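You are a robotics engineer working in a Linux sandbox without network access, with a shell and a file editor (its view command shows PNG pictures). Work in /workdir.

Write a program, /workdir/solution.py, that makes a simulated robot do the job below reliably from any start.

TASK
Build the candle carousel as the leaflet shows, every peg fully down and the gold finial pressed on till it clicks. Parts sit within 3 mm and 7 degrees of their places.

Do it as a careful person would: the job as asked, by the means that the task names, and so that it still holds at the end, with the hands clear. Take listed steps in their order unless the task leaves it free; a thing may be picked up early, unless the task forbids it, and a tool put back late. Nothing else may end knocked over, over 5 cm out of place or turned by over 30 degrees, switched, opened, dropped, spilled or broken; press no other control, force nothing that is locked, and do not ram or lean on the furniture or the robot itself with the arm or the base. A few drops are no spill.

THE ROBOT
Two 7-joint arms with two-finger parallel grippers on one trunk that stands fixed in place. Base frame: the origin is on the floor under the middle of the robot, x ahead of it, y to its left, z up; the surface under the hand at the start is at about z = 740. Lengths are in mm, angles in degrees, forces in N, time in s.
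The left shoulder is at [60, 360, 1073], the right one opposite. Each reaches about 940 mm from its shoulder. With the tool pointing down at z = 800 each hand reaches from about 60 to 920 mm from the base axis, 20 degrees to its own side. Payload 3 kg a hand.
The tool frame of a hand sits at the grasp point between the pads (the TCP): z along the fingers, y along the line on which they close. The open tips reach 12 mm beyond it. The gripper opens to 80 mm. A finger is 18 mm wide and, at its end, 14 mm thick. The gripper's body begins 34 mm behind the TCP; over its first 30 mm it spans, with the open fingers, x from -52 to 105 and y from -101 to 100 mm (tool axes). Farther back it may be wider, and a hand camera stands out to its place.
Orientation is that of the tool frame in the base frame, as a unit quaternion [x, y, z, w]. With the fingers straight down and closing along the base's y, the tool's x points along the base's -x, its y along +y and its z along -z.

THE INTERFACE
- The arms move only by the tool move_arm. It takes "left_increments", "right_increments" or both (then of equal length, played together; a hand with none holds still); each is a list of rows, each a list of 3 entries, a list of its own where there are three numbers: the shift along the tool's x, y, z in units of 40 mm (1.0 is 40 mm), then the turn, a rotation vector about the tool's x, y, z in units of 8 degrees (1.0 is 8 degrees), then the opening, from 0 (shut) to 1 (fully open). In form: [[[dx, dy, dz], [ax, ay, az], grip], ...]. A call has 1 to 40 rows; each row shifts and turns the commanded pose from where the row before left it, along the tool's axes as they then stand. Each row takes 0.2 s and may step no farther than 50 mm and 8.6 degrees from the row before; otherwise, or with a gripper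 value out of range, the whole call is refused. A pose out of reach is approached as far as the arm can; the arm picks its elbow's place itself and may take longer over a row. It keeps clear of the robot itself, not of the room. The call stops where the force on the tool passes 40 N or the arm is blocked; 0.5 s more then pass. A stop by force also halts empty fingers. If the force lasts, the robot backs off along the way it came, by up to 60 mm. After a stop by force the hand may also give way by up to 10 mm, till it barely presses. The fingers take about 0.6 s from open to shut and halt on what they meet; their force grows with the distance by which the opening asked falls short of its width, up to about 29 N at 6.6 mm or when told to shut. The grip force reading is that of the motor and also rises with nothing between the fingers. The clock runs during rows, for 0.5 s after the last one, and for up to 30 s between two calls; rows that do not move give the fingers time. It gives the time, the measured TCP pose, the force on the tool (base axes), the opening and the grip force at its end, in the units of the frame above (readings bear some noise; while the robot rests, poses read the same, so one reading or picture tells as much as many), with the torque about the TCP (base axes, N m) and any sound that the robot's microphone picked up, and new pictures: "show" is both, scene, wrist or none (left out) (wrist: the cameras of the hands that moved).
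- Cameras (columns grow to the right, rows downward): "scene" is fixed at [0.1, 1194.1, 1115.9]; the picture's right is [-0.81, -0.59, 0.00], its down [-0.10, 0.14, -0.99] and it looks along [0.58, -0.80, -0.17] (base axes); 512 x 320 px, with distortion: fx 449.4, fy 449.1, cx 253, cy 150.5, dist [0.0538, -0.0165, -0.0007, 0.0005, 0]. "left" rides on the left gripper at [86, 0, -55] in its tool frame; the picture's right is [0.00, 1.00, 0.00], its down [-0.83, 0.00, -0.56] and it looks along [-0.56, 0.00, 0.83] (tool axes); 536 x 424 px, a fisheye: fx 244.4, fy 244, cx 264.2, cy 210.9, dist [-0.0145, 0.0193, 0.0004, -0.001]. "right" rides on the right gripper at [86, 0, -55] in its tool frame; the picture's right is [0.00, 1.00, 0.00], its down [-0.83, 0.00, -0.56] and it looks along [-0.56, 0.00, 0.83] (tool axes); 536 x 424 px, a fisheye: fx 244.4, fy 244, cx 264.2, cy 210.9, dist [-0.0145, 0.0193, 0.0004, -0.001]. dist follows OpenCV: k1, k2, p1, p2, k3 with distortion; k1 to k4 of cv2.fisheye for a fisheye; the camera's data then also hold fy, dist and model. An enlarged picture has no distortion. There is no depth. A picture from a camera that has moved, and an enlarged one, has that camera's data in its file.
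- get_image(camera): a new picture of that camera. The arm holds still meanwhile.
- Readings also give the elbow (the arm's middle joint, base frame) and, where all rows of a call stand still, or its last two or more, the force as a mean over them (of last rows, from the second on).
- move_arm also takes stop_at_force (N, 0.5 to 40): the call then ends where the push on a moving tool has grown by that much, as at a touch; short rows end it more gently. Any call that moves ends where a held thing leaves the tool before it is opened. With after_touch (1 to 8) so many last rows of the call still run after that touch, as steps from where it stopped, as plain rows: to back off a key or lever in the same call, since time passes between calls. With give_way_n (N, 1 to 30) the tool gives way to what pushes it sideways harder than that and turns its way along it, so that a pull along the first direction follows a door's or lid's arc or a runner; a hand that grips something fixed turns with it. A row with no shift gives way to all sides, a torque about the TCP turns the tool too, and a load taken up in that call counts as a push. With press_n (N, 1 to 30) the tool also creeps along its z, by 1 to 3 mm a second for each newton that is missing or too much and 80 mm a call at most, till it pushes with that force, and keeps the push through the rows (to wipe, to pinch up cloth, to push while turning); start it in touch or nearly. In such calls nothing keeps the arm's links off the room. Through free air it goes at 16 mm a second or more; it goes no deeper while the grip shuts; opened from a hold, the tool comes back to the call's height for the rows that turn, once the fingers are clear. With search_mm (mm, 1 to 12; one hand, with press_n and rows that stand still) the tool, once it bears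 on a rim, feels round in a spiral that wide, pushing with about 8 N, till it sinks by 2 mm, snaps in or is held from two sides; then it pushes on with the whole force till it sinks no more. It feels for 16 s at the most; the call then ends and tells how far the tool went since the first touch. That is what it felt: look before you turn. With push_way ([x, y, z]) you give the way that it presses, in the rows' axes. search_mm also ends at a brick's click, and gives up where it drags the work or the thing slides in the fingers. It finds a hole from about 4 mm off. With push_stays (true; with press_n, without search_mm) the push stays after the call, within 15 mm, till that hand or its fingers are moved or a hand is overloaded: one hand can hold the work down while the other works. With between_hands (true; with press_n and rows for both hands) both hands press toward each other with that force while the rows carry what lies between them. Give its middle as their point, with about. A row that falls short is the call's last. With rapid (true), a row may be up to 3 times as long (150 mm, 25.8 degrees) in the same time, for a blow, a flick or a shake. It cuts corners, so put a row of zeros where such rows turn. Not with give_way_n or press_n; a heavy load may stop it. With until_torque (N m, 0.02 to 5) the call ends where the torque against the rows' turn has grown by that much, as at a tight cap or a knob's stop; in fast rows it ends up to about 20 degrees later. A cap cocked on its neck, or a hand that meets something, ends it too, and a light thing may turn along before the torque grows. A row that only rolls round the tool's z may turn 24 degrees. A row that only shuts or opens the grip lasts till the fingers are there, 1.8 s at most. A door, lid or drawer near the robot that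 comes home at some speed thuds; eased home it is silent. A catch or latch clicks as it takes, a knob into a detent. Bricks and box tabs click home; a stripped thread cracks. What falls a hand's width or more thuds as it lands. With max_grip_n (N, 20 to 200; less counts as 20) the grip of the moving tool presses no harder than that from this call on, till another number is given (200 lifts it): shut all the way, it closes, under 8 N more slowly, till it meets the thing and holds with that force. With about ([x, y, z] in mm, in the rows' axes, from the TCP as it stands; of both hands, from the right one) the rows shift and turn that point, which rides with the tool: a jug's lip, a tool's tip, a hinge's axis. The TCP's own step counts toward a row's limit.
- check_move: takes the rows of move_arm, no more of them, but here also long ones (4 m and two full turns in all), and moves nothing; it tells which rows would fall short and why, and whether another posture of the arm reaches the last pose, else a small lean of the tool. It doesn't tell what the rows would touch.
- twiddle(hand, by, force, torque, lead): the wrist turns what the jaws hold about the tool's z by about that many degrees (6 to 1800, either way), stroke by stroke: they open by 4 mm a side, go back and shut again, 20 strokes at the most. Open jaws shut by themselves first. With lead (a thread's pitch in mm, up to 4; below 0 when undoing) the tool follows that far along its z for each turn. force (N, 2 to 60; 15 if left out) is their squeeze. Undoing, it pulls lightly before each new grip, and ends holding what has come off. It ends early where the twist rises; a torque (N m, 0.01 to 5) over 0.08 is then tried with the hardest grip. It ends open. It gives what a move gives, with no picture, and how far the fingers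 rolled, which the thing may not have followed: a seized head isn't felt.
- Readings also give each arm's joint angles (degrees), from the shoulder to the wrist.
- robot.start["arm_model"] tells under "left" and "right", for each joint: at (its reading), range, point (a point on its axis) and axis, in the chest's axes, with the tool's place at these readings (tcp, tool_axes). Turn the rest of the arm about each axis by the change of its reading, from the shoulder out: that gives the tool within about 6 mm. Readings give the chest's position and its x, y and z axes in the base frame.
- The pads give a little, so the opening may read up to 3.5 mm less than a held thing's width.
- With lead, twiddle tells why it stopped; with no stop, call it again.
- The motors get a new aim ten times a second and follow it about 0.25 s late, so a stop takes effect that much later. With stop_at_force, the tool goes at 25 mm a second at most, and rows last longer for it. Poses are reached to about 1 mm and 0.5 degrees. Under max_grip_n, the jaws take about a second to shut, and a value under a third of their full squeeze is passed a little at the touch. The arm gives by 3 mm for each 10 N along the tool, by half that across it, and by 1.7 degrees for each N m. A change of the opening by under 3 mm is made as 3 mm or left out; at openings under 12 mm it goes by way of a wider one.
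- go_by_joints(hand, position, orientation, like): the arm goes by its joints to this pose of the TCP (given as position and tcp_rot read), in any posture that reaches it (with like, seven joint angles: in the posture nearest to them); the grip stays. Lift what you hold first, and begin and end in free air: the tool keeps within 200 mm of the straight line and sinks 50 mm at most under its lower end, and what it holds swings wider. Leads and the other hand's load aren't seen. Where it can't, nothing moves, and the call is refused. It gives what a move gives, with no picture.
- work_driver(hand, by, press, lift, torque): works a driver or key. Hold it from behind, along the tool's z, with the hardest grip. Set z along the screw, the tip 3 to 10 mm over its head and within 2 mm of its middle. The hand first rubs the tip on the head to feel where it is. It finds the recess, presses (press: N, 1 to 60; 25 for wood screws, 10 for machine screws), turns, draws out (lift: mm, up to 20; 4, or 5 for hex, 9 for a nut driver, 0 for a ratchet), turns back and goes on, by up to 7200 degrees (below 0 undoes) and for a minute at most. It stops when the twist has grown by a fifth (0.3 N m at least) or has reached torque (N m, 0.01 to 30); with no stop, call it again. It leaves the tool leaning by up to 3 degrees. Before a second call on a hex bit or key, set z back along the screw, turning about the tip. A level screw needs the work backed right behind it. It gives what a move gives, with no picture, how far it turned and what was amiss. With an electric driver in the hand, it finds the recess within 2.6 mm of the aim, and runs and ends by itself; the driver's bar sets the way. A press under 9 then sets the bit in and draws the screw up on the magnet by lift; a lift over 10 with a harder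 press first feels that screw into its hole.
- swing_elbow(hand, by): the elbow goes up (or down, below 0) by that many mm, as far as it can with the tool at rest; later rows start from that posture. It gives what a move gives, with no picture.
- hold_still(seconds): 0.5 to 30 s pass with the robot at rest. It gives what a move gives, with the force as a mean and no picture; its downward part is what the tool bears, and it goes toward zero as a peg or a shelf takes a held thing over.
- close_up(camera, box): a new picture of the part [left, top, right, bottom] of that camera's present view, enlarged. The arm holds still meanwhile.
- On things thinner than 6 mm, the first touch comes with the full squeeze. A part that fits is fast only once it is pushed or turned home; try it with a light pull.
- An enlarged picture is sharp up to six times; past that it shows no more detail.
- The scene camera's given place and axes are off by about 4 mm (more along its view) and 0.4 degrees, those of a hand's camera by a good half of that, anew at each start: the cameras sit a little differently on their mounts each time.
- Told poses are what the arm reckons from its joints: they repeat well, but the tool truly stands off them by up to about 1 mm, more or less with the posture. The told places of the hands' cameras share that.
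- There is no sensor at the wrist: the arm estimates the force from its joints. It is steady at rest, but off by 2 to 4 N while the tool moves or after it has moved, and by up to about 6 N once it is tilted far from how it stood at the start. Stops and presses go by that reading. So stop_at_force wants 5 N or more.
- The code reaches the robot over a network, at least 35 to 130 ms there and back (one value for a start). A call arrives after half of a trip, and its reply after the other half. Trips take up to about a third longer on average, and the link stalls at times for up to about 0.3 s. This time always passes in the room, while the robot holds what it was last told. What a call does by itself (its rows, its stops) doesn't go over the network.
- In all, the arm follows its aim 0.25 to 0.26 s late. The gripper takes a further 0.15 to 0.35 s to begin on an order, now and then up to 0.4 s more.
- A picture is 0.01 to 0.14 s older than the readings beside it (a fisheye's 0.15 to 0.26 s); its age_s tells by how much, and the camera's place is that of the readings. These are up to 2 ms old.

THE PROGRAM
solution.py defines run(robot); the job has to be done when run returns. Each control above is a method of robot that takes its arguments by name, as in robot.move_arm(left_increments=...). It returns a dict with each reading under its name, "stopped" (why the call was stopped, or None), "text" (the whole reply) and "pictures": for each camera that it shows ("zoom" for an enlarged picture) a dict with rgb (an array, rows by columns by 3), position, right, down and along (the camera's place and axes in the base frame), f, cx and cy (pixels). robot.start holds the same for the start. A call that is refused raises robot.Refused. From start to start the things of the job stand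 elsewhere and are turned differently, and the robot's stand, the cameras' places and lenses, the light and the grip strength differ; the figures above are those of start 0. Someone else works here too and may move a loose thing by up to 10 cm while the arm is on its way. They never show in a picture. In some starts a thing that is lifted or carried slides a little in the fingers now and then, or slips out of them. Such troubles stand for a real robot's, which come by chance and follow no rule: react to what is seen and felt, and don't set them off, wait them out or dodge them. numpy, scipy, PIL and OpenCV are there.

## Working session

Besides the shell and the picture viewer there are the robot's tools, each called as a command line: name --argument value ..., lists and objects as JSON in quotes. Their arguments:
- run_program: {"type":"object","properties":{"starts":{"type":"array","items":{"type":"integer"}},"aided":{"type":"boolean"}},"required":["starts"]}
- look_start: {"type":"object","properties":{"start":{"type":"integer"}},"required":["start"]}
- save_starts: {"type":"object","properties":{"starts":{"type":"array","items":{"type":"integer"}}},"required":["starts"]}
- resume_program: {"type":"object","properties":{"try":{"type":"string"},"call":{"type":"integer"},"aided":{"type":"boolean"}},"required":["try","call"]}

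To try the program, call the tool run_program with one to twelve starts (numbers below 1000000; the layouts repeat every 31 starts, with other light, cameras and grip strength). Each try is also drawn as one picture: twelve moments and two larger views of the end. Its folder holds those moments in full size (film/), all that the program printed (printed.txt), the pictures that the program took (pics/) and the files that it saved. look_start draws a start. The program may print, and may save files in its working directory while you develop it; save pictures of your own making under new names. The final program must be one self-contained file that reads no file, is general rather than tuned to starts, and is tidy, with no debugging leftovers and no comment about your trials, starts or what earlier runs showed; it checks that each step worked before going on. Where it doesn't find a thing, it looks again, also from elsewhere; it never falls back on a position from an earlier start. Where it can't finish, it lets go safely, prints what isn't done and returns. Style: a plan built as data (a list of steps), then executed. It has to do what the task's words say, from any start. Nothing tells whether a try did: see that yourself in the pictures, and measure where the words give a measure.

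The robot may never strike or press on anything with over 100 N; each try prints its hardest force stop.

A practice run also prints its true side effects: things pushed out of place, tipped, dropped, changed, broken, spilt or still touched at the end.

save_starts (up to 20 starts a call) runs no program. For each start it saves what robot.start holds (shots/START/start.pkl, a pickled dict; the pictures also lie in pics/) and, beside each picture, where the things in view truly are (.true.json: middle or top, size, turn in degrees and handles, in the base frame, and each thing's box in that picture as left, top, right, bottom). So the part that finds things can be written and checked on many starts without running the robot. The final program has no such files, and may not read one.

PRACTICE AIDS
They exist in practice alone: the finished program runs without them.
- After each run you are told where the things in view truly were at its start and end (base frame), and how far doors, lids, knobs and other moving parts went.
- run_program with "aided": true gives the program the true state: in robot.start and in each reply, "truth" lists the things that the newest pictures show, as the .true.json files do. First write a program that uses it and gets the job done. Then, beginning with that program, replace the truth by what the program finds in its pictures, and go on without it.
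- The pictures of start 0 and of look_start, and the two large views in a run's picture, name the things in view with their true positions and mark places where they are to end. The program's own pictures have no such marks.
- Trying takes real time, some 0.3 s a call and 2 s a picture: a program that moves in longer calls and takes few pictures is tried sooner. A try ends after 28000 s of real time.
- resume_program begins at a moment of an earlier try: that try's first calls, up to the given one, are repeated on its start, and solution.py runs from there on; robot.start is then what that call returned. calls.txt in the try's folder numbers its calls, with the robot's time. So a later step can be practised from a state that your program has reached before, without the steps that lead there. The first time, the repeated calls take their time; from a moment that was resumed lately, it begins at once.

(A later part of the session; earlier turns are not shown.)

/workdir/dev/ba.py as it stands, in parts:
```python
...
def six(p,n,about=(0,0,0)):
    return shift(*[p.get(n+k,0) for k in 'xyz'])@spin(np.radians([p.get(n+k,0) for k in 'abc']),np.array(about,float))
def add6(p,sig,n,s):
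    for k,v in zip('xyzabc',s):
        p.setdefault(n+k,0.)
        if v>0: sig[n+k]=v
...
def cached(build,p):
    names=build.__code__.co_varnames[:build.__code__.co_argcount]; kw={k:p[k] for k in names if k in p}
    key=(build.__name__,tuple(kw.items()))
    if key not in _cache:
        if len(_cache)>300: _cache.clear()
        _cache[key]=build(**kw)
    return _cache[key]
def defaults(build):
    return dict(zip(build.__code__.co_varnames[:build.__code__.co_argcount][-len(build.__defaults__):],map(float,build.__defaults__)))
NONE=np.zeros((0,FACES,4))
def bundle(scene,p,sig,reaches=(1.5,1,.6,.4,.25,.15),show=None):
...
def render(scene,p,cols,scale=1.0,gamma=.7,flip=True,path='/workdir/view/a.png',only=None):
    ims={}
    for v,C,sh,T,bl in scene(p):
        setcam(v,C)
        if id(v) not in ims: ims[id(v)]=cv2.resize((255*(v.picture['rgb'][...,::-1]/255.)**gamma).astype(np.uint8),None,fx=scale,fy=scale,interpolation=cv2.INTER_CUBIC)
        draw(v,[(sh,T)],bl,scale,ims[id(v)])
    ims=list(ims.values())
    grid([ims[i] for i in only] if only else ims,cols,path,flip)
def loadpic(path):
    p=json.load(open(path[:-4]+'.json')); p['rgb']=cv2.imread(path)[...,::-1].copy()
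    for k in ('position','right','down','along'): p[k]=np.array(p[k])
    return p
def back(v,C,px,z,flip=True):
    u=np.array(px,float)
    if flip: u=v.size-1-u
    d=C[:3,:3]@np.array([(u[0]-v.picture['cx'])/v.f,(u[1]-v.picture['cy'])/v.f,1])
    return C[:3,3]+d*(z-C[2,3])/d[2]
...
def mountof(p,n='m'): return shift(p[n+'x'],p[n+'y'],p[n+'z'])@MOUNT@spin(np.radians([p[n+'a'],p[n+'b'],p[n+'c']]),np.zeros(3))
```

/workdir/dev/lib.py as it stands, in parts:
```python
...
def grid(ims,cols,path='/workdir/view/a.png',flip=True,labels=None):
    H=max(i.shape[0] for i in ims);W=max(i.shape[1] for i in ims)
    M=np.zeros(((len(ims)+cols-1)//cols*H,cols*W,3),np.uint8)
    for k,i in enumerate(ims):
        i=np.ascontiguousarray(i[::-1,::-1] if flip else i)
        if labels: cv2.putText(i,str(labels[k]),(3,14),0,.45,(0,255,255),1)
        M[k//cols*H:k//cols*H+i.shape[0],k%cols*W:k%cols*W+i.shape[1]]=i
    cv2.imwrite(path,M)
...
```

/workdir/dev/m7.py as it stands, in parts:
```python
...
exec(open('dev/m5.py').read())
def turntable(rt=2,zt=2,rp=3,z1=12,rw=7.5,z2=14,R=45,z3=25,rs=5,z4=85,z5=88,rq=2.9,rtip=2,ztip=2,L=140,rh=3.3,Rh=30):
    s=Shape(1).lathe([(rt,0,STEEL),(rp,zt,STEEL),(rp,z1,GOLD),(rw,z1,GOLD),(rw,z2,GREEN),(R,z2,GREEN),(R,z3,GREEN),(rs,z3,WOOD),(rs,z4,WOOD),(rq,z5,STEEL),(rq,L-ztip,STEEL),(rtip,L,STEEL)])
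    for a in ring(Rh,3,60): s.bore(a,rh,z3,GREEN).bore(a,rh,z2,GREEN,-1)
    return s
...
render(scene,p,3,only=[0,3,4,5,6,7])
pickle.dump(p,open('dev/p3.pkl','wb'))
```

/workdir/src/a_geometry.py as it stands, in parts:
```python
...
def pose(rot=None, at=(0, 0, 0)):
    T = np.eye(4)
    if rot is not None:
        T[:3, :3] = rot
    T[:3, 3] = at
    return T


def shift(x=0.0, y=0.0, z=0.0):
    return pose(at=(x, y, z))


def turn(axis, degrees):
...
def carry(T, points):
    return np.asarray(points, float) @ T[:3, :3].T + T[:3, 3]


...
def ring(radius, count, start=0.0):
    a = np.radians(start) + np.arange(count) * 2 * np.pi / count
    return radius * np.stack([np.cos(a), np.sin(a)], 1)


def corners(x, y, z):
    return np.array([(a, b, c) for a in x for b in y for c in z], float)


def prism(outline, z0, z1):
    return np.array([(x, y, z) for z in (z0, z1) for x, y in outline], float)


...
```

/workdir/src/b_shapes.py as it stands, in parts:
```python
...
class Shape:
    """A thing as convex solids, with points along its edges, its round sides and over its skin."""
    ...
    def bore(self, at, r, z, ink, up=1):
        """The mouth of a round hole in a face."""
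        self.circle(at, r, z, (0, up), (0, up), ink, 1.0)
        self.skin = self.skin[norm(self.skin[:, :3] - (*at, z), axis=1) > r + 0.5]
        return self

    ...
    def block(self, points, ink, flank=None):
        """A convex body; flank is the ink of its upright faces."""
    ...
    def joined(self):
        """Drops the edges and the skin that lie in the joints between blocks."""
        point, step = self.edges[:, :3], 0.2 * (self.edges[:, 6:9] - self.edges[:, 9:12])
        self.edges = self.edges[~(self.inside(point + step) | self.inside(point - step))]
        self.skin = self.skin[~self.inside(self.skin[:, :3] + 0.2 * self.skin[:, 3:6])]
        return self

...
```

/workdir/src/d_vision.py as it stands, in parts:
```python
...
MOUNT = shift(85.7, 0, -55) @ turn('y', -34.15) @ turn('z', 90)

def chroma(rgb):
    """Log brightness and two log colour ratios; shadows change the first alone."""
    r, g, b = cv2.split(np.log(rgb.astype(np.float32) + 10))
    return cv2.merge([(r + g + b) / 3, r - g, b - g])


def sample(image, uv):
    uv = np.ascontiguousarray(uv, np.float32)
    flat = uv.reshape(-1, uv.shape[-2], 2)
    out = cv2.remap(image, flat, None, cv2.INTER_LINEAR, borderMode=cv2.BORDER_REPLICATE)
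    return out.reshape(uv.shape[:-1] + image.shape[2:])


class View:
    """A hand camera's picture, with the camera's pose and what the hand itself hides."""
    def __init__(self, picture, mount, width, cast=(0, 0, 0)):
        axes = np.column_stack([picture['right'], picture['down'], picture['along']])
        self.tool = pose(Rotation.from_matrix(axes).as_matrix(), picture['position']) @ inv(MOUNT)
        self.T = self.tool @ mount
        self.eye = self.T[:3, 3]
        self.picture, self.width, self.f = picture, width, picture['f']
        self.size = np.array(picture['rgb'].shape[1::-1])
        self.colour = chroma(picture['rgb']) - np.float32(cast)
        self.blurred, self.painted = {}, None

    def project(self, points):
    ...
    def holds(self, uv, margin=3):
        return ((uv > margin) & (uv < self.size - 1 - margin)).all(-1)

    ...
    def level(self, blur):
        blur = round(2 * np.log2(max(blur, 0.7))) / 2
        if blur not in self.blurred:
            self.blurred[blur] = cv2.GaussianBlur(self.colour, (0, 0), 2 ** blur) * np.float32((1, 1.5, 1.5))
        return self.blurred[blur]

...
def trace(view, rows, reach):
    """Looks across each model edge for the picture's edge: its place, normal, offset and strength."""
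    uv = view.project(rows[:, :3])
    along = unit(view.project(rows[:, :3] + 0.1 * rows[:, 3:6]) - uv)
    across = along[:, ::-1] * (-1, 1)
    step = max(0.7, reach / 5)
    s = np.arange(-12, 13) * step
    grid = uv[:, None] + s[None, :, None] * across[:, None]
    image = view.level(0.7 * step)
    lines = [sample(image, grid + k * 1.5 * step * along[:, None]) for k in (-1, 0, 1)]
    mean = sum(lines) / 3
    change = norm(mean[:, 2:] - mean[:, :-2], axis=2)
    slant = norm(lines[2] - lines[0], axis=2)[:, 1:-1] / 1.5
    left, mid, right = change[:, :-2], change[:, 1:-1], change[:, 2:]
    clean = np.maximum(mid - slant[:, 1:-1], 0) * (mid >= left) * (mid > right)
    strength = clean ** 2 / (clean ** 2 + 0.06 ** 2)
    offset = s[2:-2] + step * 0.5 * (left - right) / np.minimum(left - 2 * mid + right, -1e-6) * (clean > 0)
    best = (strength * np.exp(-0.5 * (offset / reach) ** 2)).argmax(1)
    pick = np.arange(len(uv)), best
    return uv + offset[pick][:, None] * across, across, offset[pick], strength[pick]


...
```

View /workdir/view/a.png

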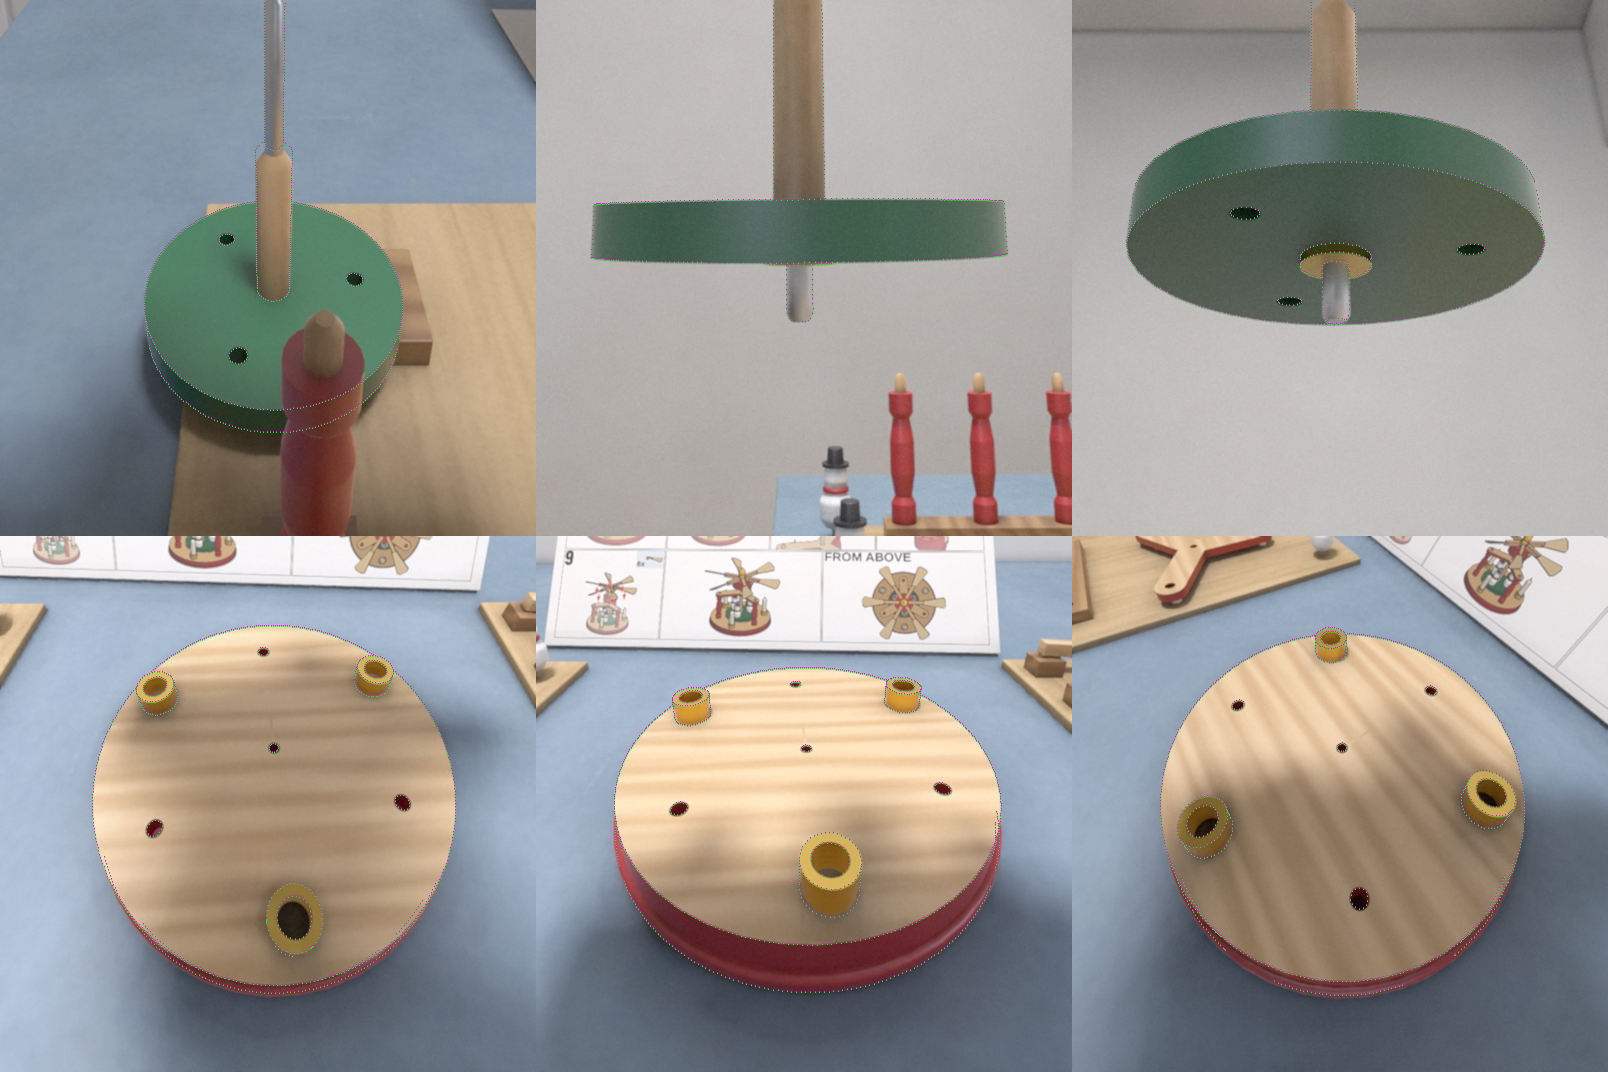

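```bash
cd /workdir; python3 - <<'E'
s=open('src/d_vision.py').read()
s=s.replace("""            self.blurred[blur] = cv2.GaussianBlur(self.colour, (0, 0), 2 ** blur) * np.float32((1, 1.5, 1.5))""",
"""            self.blurred[blur] = cv2.GaussianBlur(cv2.transform(self.rgb, OPPONENT), (0, 0), 2 ** blur)""")
s=s.replace("""        self.colour = chroma(picture['rgb']) - np.float32(cast)
""","""        self.rgb = picture['rgb'].astype(np.float32)
        self.colour = chroma(picture['rgb']) - np.float32(cast)
""")
s=s.replace("""

def chroma(""","""
OPPONENT = np.array([[1 / 3, 1 / 3, 1 / 3], [1.5, -1.5, 0], [0, -1.5, 1.5]], np.float32)


def chroma(""",1).replace("90)\n\nOPP","90)\nOPP")
s=s.replace("""    clean = np.maximum(mid - slant[:, 1:-1], 0) * (mid >= left) * (mid > right)
""","""    clean = np.maximum(mid - slant[:, 1:-1], 0) * (mid >= left) * (mid > right) / (mean[:, 2:-2, 0] + 20)
""")
open('src/d_vision.py','w').write(s)
E
sed -i 's/z4=85,z5=88/z4=82,z5=85/; s/rs=5,/rs=6,/; s/R=45,/R=46,/; s/ph=21/ph=20/; s/pRc=74,/pRc=74.7,/' dev/m7.py
python3 dev/m7.py
cat > dev/m8.py <<'E'
__name__='x'
exec(open('dev/m5.py').read())
def canopy(w=12,Rh=68.6,Re=68.6,rh=4.4,rc=3.8,h=8):
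    s=Shape(1.2)
    arm=np.vstack([(Re,0)+w*np.stack([np.cos(a:=np.radians(np.arange(-90,91,22.5))),np.sin(a)],1),[(w/3**.5,w),(-.01,0),(w/3**.5,-w)]])
    for k in range(3): s.block(carry(turn('z',120*k),prism(arm,0,h)),WOOD,RED)
    s.joined().bore((0,0),rc,h,WOOD).bore((0,0),rc,0,WOOD,-1)
    for a in ring(Rh,3): s.bore(a,rh,h,WOOD).bore(a,rh,0,WOOD,-1)
    return s
V=[View(loadpic('runs/005_start0/pics/011_zoom.png'),MOUNT,80)]
p=defaults(canopy); sig={}; add6(p,sig,'m',(2.5,2.5,2.5,.25,.25,.25)); add6(p,sig,'c',(.3,.3,.1,.1,.1,1))
def scene(p): return [(v,v.tool@mountof(p),cached(canopy,p),shift(767-17.1,348,756)@six(p,'c'),NONE) for v in V]
p=bundle(scene,p,sig,(4,3,2,1.5,1)); sig.update({k:1 for k in defaults(canopy) if k not in ('h','Rh')})
p=bundle(scene,p,sig,(1,1,.6,.4,.3,.2)); render(scene,p,1,scale=1.5)
E
python3 dev/m8.py
```

```text
lx=-1.52(0.29) ly=2.46(0.43) lz=1.17(0.22) la=0.13(0.07) lb=0.02(0.13) lc=0.06(0.11) mx=0.77(1.12) my=0.05(1.22) mz=1.53(0.94) ma=0.06(0.22) mb=-0.03(0.21) mc=0.03(0.23) sx=-0.65(0.33) sy=0.02(0.32) sz=0.16(0.25) sa=-0.03(0.11) sb=-0.07(0.12) sc=0.38(0.39) tx=0.03(0.78) ty=-0.02(0.94) tz=0.72(0.85) ta=-0.20(0.23) tb=-0.06(0.22) tc=-0.46(0.72)
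res [[0.1  0.06 0.07 0.04 0.07 0.13 0.17 0.17 0.17 0.11]
 [0.79 0.86 0.8  0.91 0.8  0.72 0.8  0.71 0.69 0.78]]
lx=-1.55(0.30) ly=2.61(0.37) lz=1.10(0.57) la=0.14(0.05) lb=-0.02(0.11) lc=0.11(0.10) mx=0.95(1.08) my=0.17(1.16) mz=1.21(1.00) ma=0.08(0.21) mb=-0.07(0.18) mc=0.02(0.22) sx=-0.72(0.35) sy=0.04(0.32) sz=0.15(0.27) sa=-0.05(0.08) sb=0.02(0.08) sc=0.29(0.20) tx=-0.02(0.77) ty=-0.04(0.94) tz=0.39(0.77) ta=-0.20(0.22) tb=-0.04(0.21) tc=-0.42(0.30) Px=-0.16(0.21) Py=0.18(0.21) Pz=0.01(0.10) Pa=-0.01(0.03) Pb=-0.00(0.03) Pc=0.40(0.14) rt=1.94(0.26) zt=1.71(0.62) rp=2.95(0.08) z1=12.10(0.12) rw=7.95(0.09) z2=14.11(0.11) R=46.06(0.11) z3=25.10(0.11) rs=5.96(0.03) z4=80.54(0.30) z5=85.45(0.24) rq=2.96(0.03) rtip=1.79(0.50) ztip=2.17(0.73) rh=3.08(0.04) Rh=30.14(0.09) pR=93.00(0.28) ph=19.92(0.09) prh=3.86(0.07) pRh=68.76(0.22) prc=2.87(0.12) pRc=74.84(0.23) pro=10.59(0.05) pri=6.64(0.05) pRf=95.27(0.32) zf=2.99(0.72) zg=6.13(0.98)
res [[0.05 0.05 0.05 0.02 0.04 0.07 0.09 0.1  0.09 0.08]
 [0.84 0.88 0.81 0.9  0.87 0.72 0.79 0.72 0.69 0.79]]
mx=-2.47(0.81) my=2.49(0.91) mz=2.63(0.49) ma=-0.07(0.21) mb=0.14(0.23) mc=0.06(0.24) cx=-0.04(0.30) cy=-0.04(0.30) cz=0.00(0.10) ca=-0.01(0.10) cb=0.00(0.10) cc=-0.07(0.26)
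res [[0.42]
 [0.37]]
mx=-2.17(0.60) my=3.11(0.75) mz=0.74(0.27) ma=-0.06(0.14) mb=0.11(0.20) mc=0.05(0.23) cx=-0.03(0.30) cy=-0.04(0.30) cz=0.00(0.10) ca=-0.00(0.10) cb=-0.00(0.09) cc=0.09(0.24) w=12.67(0.03) Re=68.56(0.12) rh=4.47(0.05) rc=3.55(0.10)
res [[0.03]
 [0.87]]
```

View /workdir/view/a.png

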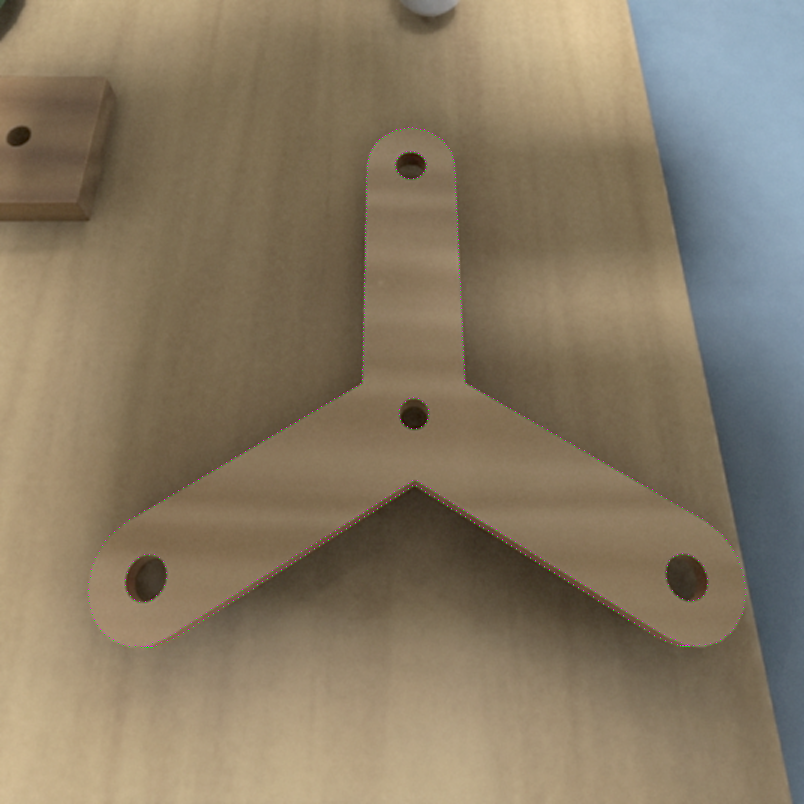

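```bash
cd /workdir
cat > dev/m3.py <<'E'
exec(open('dev/lib.py').read())
d=pickle.load(open('runs/007_start2/survey.pkl','rb'))
ims=[]
for h in ('left','right'):
    ims+= [d[h,0,'raw']['rgb'][...,::-1],d[h,1,'raw']['rgb'][...,::-1],d[h,1,1,1]['rgb'][...,::-1]]
    for k in (0,1): print(d[h,k,'raw']['position'],d[h,k,'raw']['along'],d[h,k,1,1]['f'])
grid(ims,3)
E
python3 dev/m3.py
```

```text
[ 551.8  448.  1120. ] [ 0.56 -0.   -0.83] 780.2
[ 706.7  448.2 1120.1] [ 0.3   0.   -0.95] 693.3
[ 542.1 -151.1 1119.2] [ 0.56 -0.   -0.83] 780.2
[ 685.5 -151.2 1119.6] [ 0.32  0.   -0.95] 693.3
```

View /workdir/view/a.png

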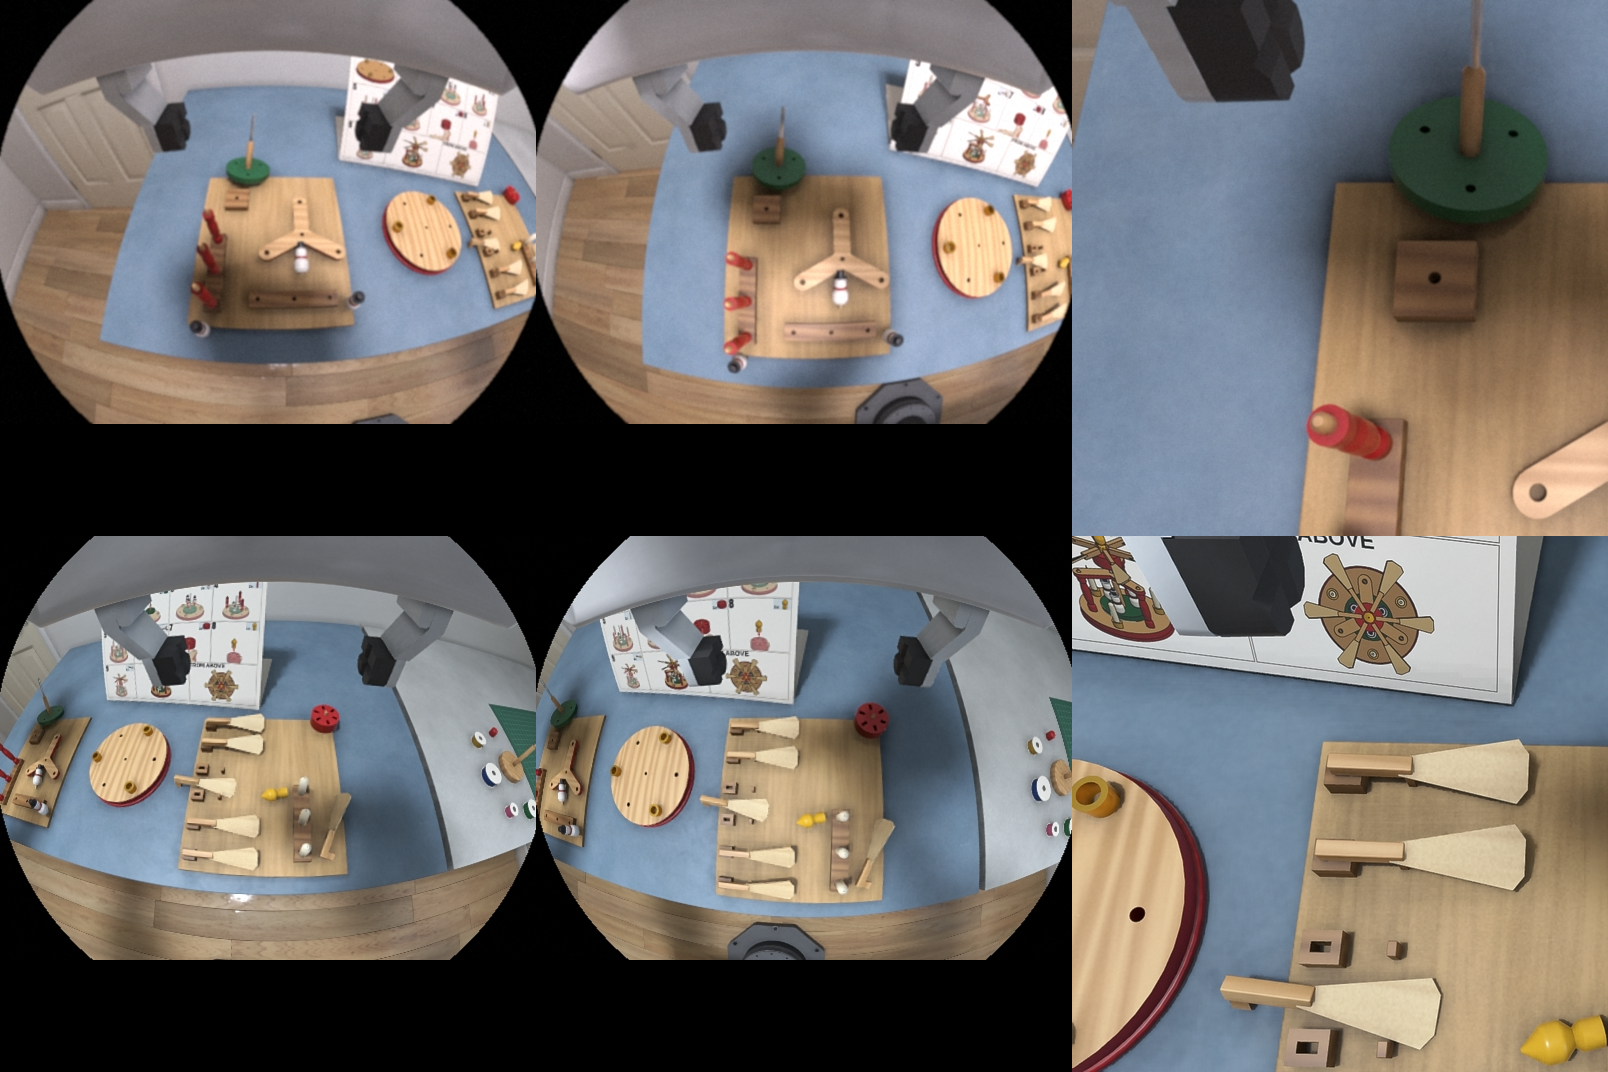

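```bash
cd /workdir; cat > dev/m3.py <<'E'
exec(open('dev/lib.py').read());exec(open('dev/ba.py').read())
d=pickle.load(open('runs/007_start3/survey.pkl','rb')); p=pickle.load(open('dev/p3.pkl','rb'))
def ortho(V,c,half,z,res):
    n=int(2*half/res); g=(np.arange(n)-n/2)*res
    X,Y=np.meshgrid(c[0]-g,c[1]-g,indexing='ij'); out=np.zeros((n,n,3),np.uint8)
    for v in V:
        uv=v.project(np.stack([X,Y,X*0+z],-1)); m=v.holds(uv); out[m]=sample(v.picture['rgb'],uv)[m][:,::-1]
    for k in range(-half,half+1):
        if k%50==0:
            i=int(n/2-k/res); out[i:i+1,::4]=255; out[::4,i:i+1]=255
            cv2.putText(out,str(c[0]+k),(2,i),0,.4,(0,255,255)); cv2.putText(out,str(c[1]+k),(i,12),0,.4,(0,255,255))
    return out
ims=[ortho([View(d[h,1,i,j],mountof(p,m),80) for i in(-1,1) for j in(-1,1)],c,190,758,.5) for h,m,c in (('left','l',(750,450)),('right','m',(750,-150)))]
grid(ims,2,flip=False)
E
python3 dev/m3.py
```

```text
(no output)
```

View /workdir/view/a.png

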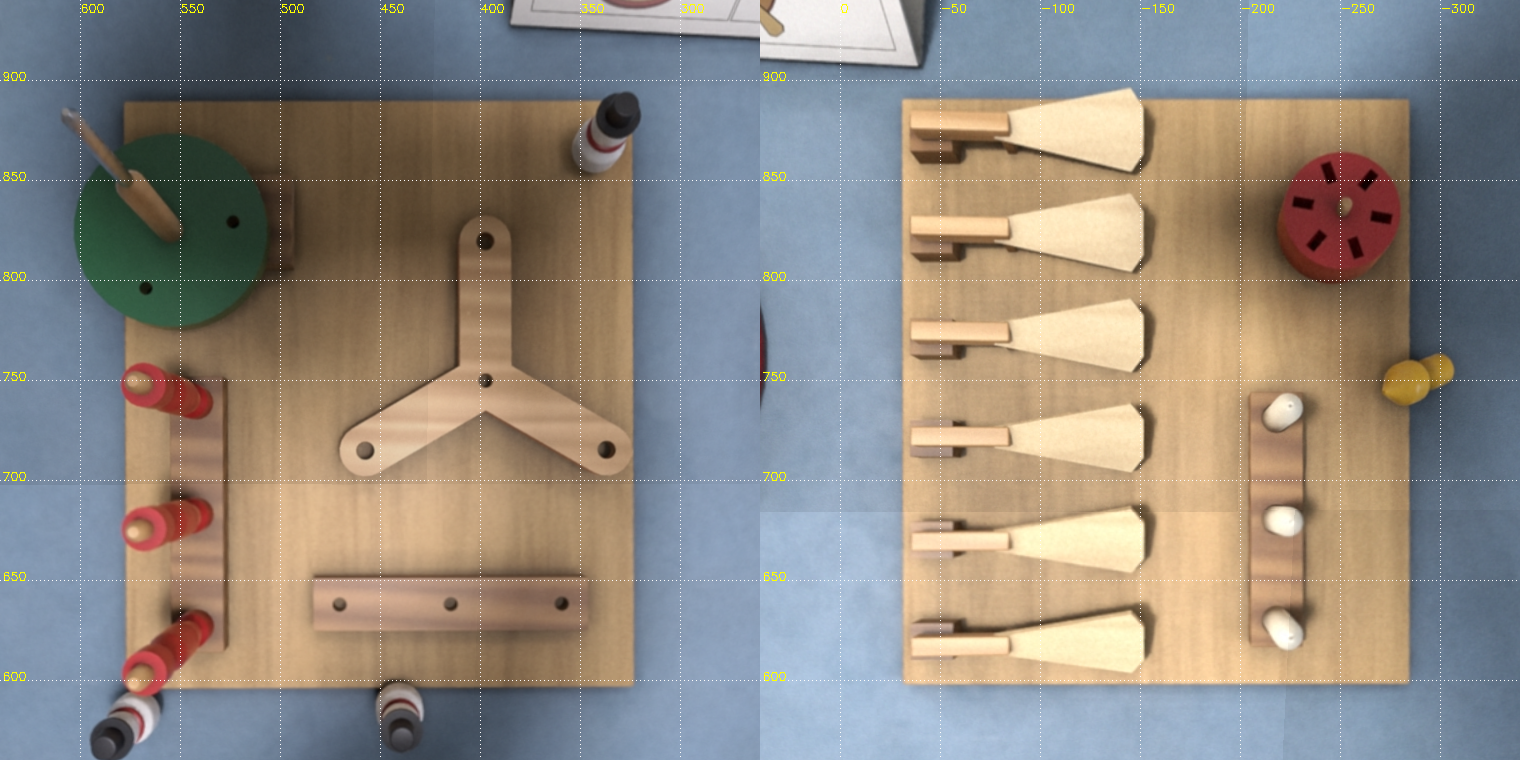

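```bash
cd /workdir; cat > dev/m9.py <<'E'
exec(open('dev/lib.py').read());exec(open('dev/ba.py').read())
def box(s,x,y,a,b,z0,z1): return s.block(corners((x-a,x+a),(y-b,y+b),(z0,z1)),WOOD)
def ltray(A=150,B=130,px=-60,py=90,pa=68,pb=13,ph=21,sx=-107,sy=-35,sa=13,sb=68,sh=19,tx=85,ty=68,ta=25,tb=25,th=21):
    s=box(Shape(3),0,0,A,B,0,8)
    box(s,px,py,pa,pb,8,ph); box(s,sx,sy,sa,sb,8,sh); box(s,tx,ty,ta,tb,8,th)
    for k in (-55,0,55): s.bore((sx,sy+k),3.2,sh,WOOD)
    return s.bore((tx,ty),3.2,th,WOOD)
def rtray(A=150,B=130,cx=-62,cy=-60,ca=65,cb=13,ch=21,hy=110,ha=9,hb=11,hh=21,qy=72.5,qa=3,qb=2,qh=19):
    s=box(Shape(2),0,0,A,B,0,8); box(s,cx,cy,ca,cb,8,ch)
    for x in range(-125,126,50): box(s,x,hy,ha,hb,8,hh); box(s,x,qy,qa,qb,8,qh)
    return s
p={**defaults(ltray),**defaults(rtray)}; sig={}; G=[]
for s in (0,2,3,4):
    d=pickle.load(open(f'runs/007_start{s}/survey.pkl','rb')); tr=json.load(open(f'shots/{s}/pics/000_scene.true.json'))['things']
    tr=tr+d['truth'] if isinstance(d['truth'],list) else tr
    c=[t for t in tr if 'canopy' in t['name']][0]; TL=shift(*c['centre'][:2],740)@turn('z',c['yaw']+90)@shift(-22,52,0)
    v={0:(609,-180,-82),2:(594,-74,-91),3:(620,-99,-90),4:(661-49.5,-156+7,-98)}[s]; TR=shift(*v[:2],740)@turn('z',v[2]+90)@shift(125,-60,0)
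    for h,T,b in (('left',TL,ltray),('right',TR,rtray)):
        n=h[0]+str(s); add6(p,sig,'m'+n,(2.5,2.5,2.5,.25,.25,.25)); add6(p,sig,'t'+n,(.5,.5,0,0,0,.5))
        G+=[(View(d[h,k,i,j],MOUNT,80),n,T,b) for k in(0,1) for i in(-1,1) for j in(-1,1)]
def scene(p): return [(v,v.tool@mountof(p,'m'+n),cached(b,p),T@six(p,'t'+n),NONE) for v,n,T,b in G]
p=bundle(scene,p,sig,(5,4,3,2),show=lambda k:False)
fr={**defaults(ltray),**defaults(rtray)}; sig.update({k:2 for k in fr})
p=bundle(scene,p,sig,(2,2,1.5,1,1,.7),show=lambda k:k in fr)
render(scene,p,3,only=[16+1,16+4,16+7,24+1,24+4,24+5])
E
time python3 dev/m9.py | cut -c1-700
```

```text
res [[0.49 0.57 0.34 0.32 0.51 0.44 0.5  0.3  0.27 0.24 0.12 0.42 0.1  0.38 0.17 0.33 0.7  0.49 0.11 0.28 0.75 0.2  0.17 0.33 0.48 0.71 0.67 0.92 0.38
  0.56 0.56 0.95 1.3  0.74 0.35 0.24 0.49 0.28 0.53 0.57 0.4  0.86 0.2  0.85 0.25 0.36 0.13 0.45 0.2  0.48 0.08 0.41 0.27 0.31 0.26 0.45 0.39 0.55
  0.08 0.62 0.35 0.38 0.21 0.33]
 [0.49 0.43 0.87 0.44 0.67 0.59 0.55 0.43 0.59 0.52 0.66 0.4  0.76 0.53 0.67 0.49 0.4  0.46 0.89 0.45 0.37 0.58 0.89 0.43 0.56 0.39 0.33 0.23 0.7
  0.45 0.33 0.25 0.17 0.34 0.89 0.39 0.57 0.6  0.5  0.25 0.49 0.28 0.68 0.27 0.69 0.52 0.75 0.36 0.61 0.46 0.69 0.38 0.71 0.64 0.52 0.36 0.68 0.42
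  0.63 0.3  0.67 0.5  0.64 0.5 ]]
A=149.61(0.07) B=129.61(0.06) px=-59.72(0.16) py=90.11(0.09) pa=67.83(0.16) pb=13.02(0.05) ph=20.74(0.28) sx=-105.03(0.07) sy=-35.06(0.08) sa=12.98(0.03) sb=67.91(0.12) sh=19.41(0.18) tx=86.20(0.23) ty=67.56(0.18) ta=23.18(0.19) tb=24.44(0.17) th=20.74(0.44) cx=-63.29(0.28) cy=-59.67(0.07) ca=64.60(0.28) cb=12.73(0.04) ch=22.80(0.47) hy=109.98(0.07) ha=8.90(0.04) hb=10.45(0.04) hh=22.30(0.15) qy=73.14(0.09) qa=3.86(0.10) qb=2.25(0.08) qh=20.94(0.39)
res [[0.32 0.3  0.05 0.1  0.06 0.09 0.07 0.12 0.2  0.15 0.06 0.1  0.09 0.11 0.06 0.1  0.2  0.33 0.03 0.13 0.22 0.24 0.13 0.11 0.09 0.18 0.06 0.13 0.13
  0.15 0.05 0.15 1.24 1.05 0.1  0.19 0.1  0.13 0.06 0.08 0.19 0.33 0.12 0.32 0.17 0.24 0.05 0.19 0.1  0.21 0.04 0.19 0.18 0.12 0.23 0.1  0.34 0.3
  0.07 0.15 0.21 0.22 0.09 0.15]
 [0.69 0.62 0.9  0.55 0.85 0.78 0.9  0.56 0.63 0.57 0.66 0.52 0.78 0.61 0.69 0.58 0.67 0.56 0.9  0.54 0.78 0.68 0.89 0.52 0.64 0.57 0.63 0.57 0.77
  0.66 0.64 0.62 0.13 0.16 0.85 0.44 0.82 0.74 0.87 0.47 0.54 0.46 0.71 0.43 0.71 0.57 0.75 0.54 0.79 0.66 0.83 0.48 0.87 0.8  0.83 0.59 0.6  0.55
  0.66 0.49 0.71 0.58 0.69 0.6 ]]
real	0m15.784s
user	0m21.603s
sys	0m1.855s
```

View /workdir/view/a.png

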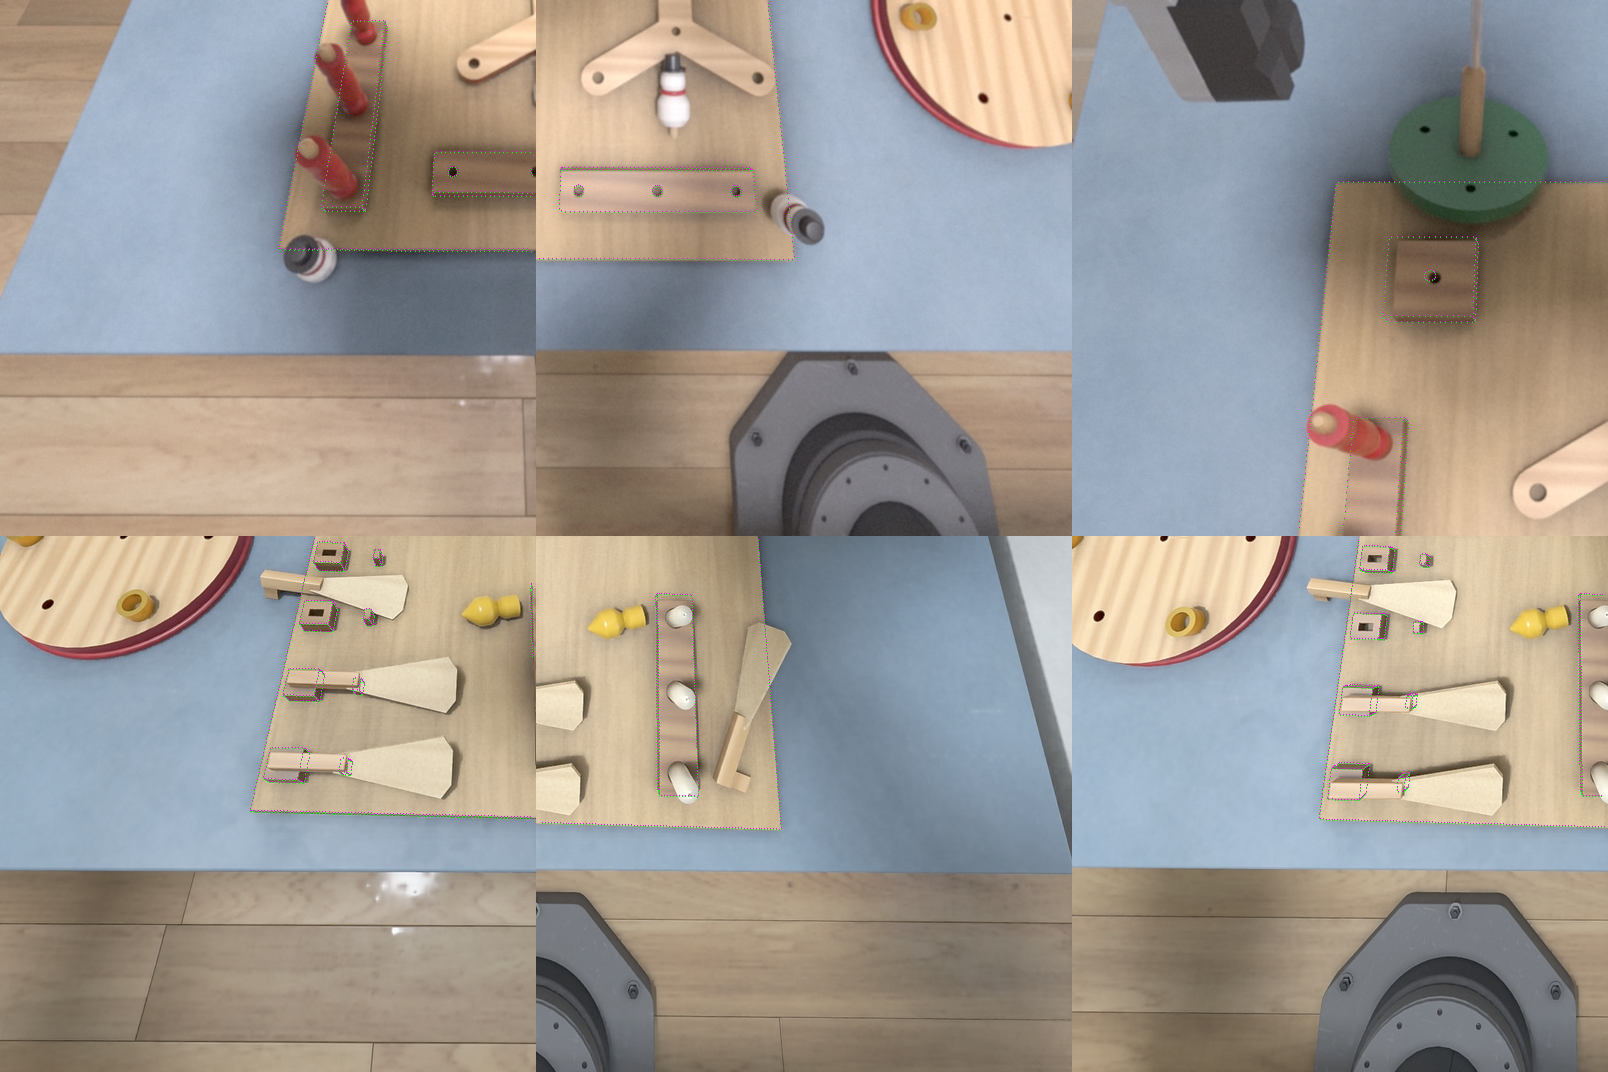

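```bash
cd /workdir; cat > dev/m10.py <<'E'
exec(open('dev/lib.py').read());exec(open('dev/ba.py').read())
ims=[]
for s,h in ((3,'left'),(3,'right'),(2,'right'),(16,'left'),(16,'right'),(21,'left')):
    st=pickle.load(open(f'shots/{s}/start.pkl','rb')); ims.append(st['pictures'][h]['rgb'][::-1,::-1,::-1])
for s in (3,14,18): ims.append(pickle.load(open(f'shots/{s}/start.pkl','rb'))['pictures']['scene']['rgb'][...,::-1])
grid(ims,3,flip=False)
E
python3 dev/m10.py
```

```text
(no output)
```

View /workdir/view/a.png

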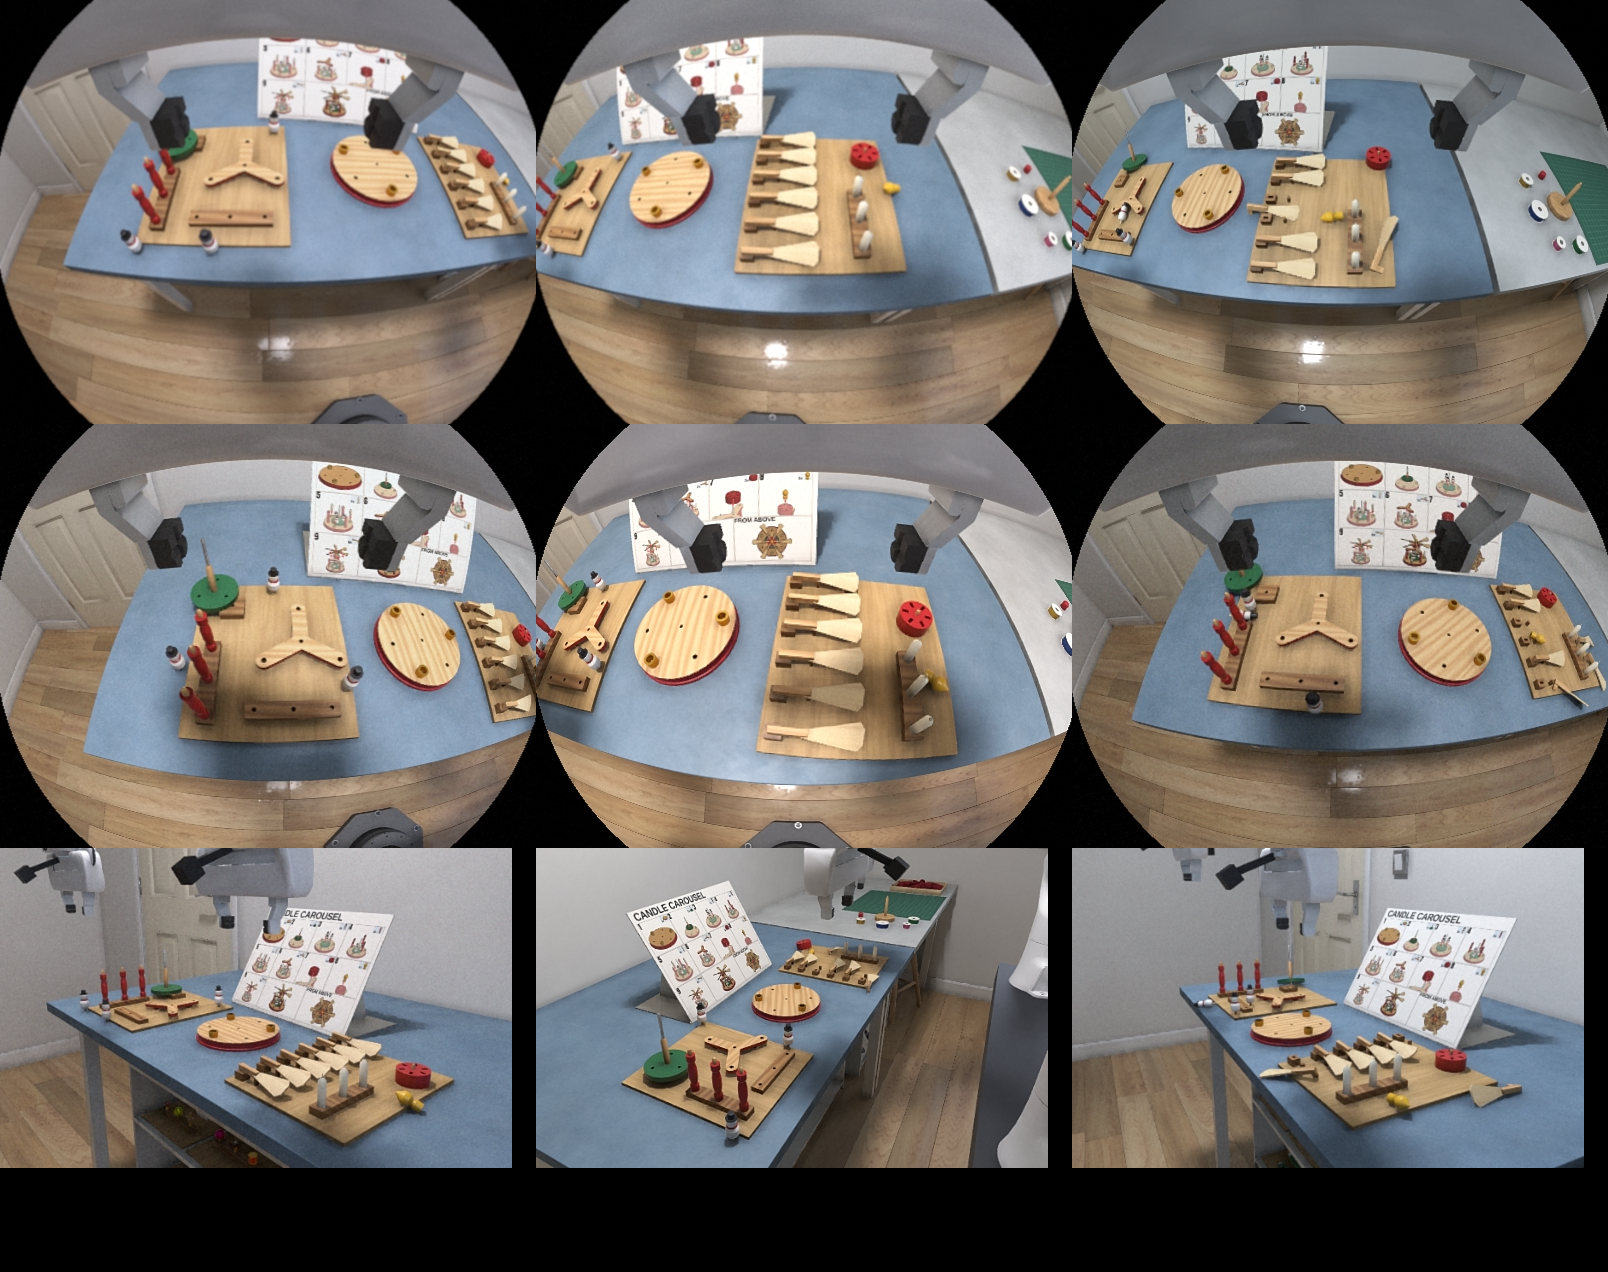

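```bash
cd /workdir; cat > dev/m10.py <<'E'
exec(open('dev/lib.py').read());exec(open('dev/ba.py').read())
st=pickle.load(open(f'shots/3/start.pkl','rb')); d=pickle.load(open('runs/007_start3/survey.pkl','rb')); p3=pickle.load(open('dev/p3.pkl','rb'))
def cam(pic): return pose(Rotation.from_matrix(np.column_stack([pic['right'],pic['down'],pic['along']])).as_matrix(),pic['position'])
sc=View(st['pictures']['scene'],MOUNT,80); C=cam(sc.picture)
A=back(sc,C,(232,1001-848),740,False); B=back(sc,C,(349,1038-848),740,False); print(A,B)
def leaflet(W=215,H=300,lean=28):
    return Shape(5).block(carry(turn('y',lean),corners((0,4),(-W,W),(0,H))),WHITE)
V=[(sc,C)]+[(v:=View(d[h,k,'raw'],MOUNT,80),v.tool@mountof(p3,m)) for h,m in (('left','l'),('right','m')) for k in (0,1)]+[(v:=View(d[h,k,i,1],MOUNT,80),v.tool@mountof(p3,m)) for h,m,i in (('left','l',-1),('right','m',1)) for k in (0,1)]
p=defaults(leaflet); sig={}; add6(p,sig,'t',(10,10,1,0,0,3)); add6(p,sig,'s',(4,4,4,.4,.4,.4)); sig.update(W=10,H=15,lean=5)
def scene(p): return [(v,C@six(p,'s') if v is sc else C,cached(leaflet,p),shift(926,170,742)@six(p,'t')@turn('z',-2.8),NONE) for v,C in V]
p=bundle(scene,p,sig,(12,10,8,6,4,3,2,1.5)); render(scene,p,3,only=[0,1,3,5,7,8],flip=False)
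E
python3 dev/m10.py
```

```text
[936.12 374.22 740.  ] [936.47 -40.23 740.  ]
tx=-1.48(0.39) ty=2.90(0.17) tz=2.45(0.50) tc=-0.30(0.07) sx=-1.64(2.96) sy=-0.05(3.11) sz=2.15(2.46) sa=0.20(0.15) sb=-0.07(0.15) sc=-0.05(0.19) W=209.54(0.17) H=299.51(0.85) lean=28.45(0.23)
res [[0.41 1.31 0.34 0.97 0.51 0.   0.   0.68 0.31]
 [0.76 0.48 0.64 0.6  0.57 0.   0.   0.46 0.47]]
```

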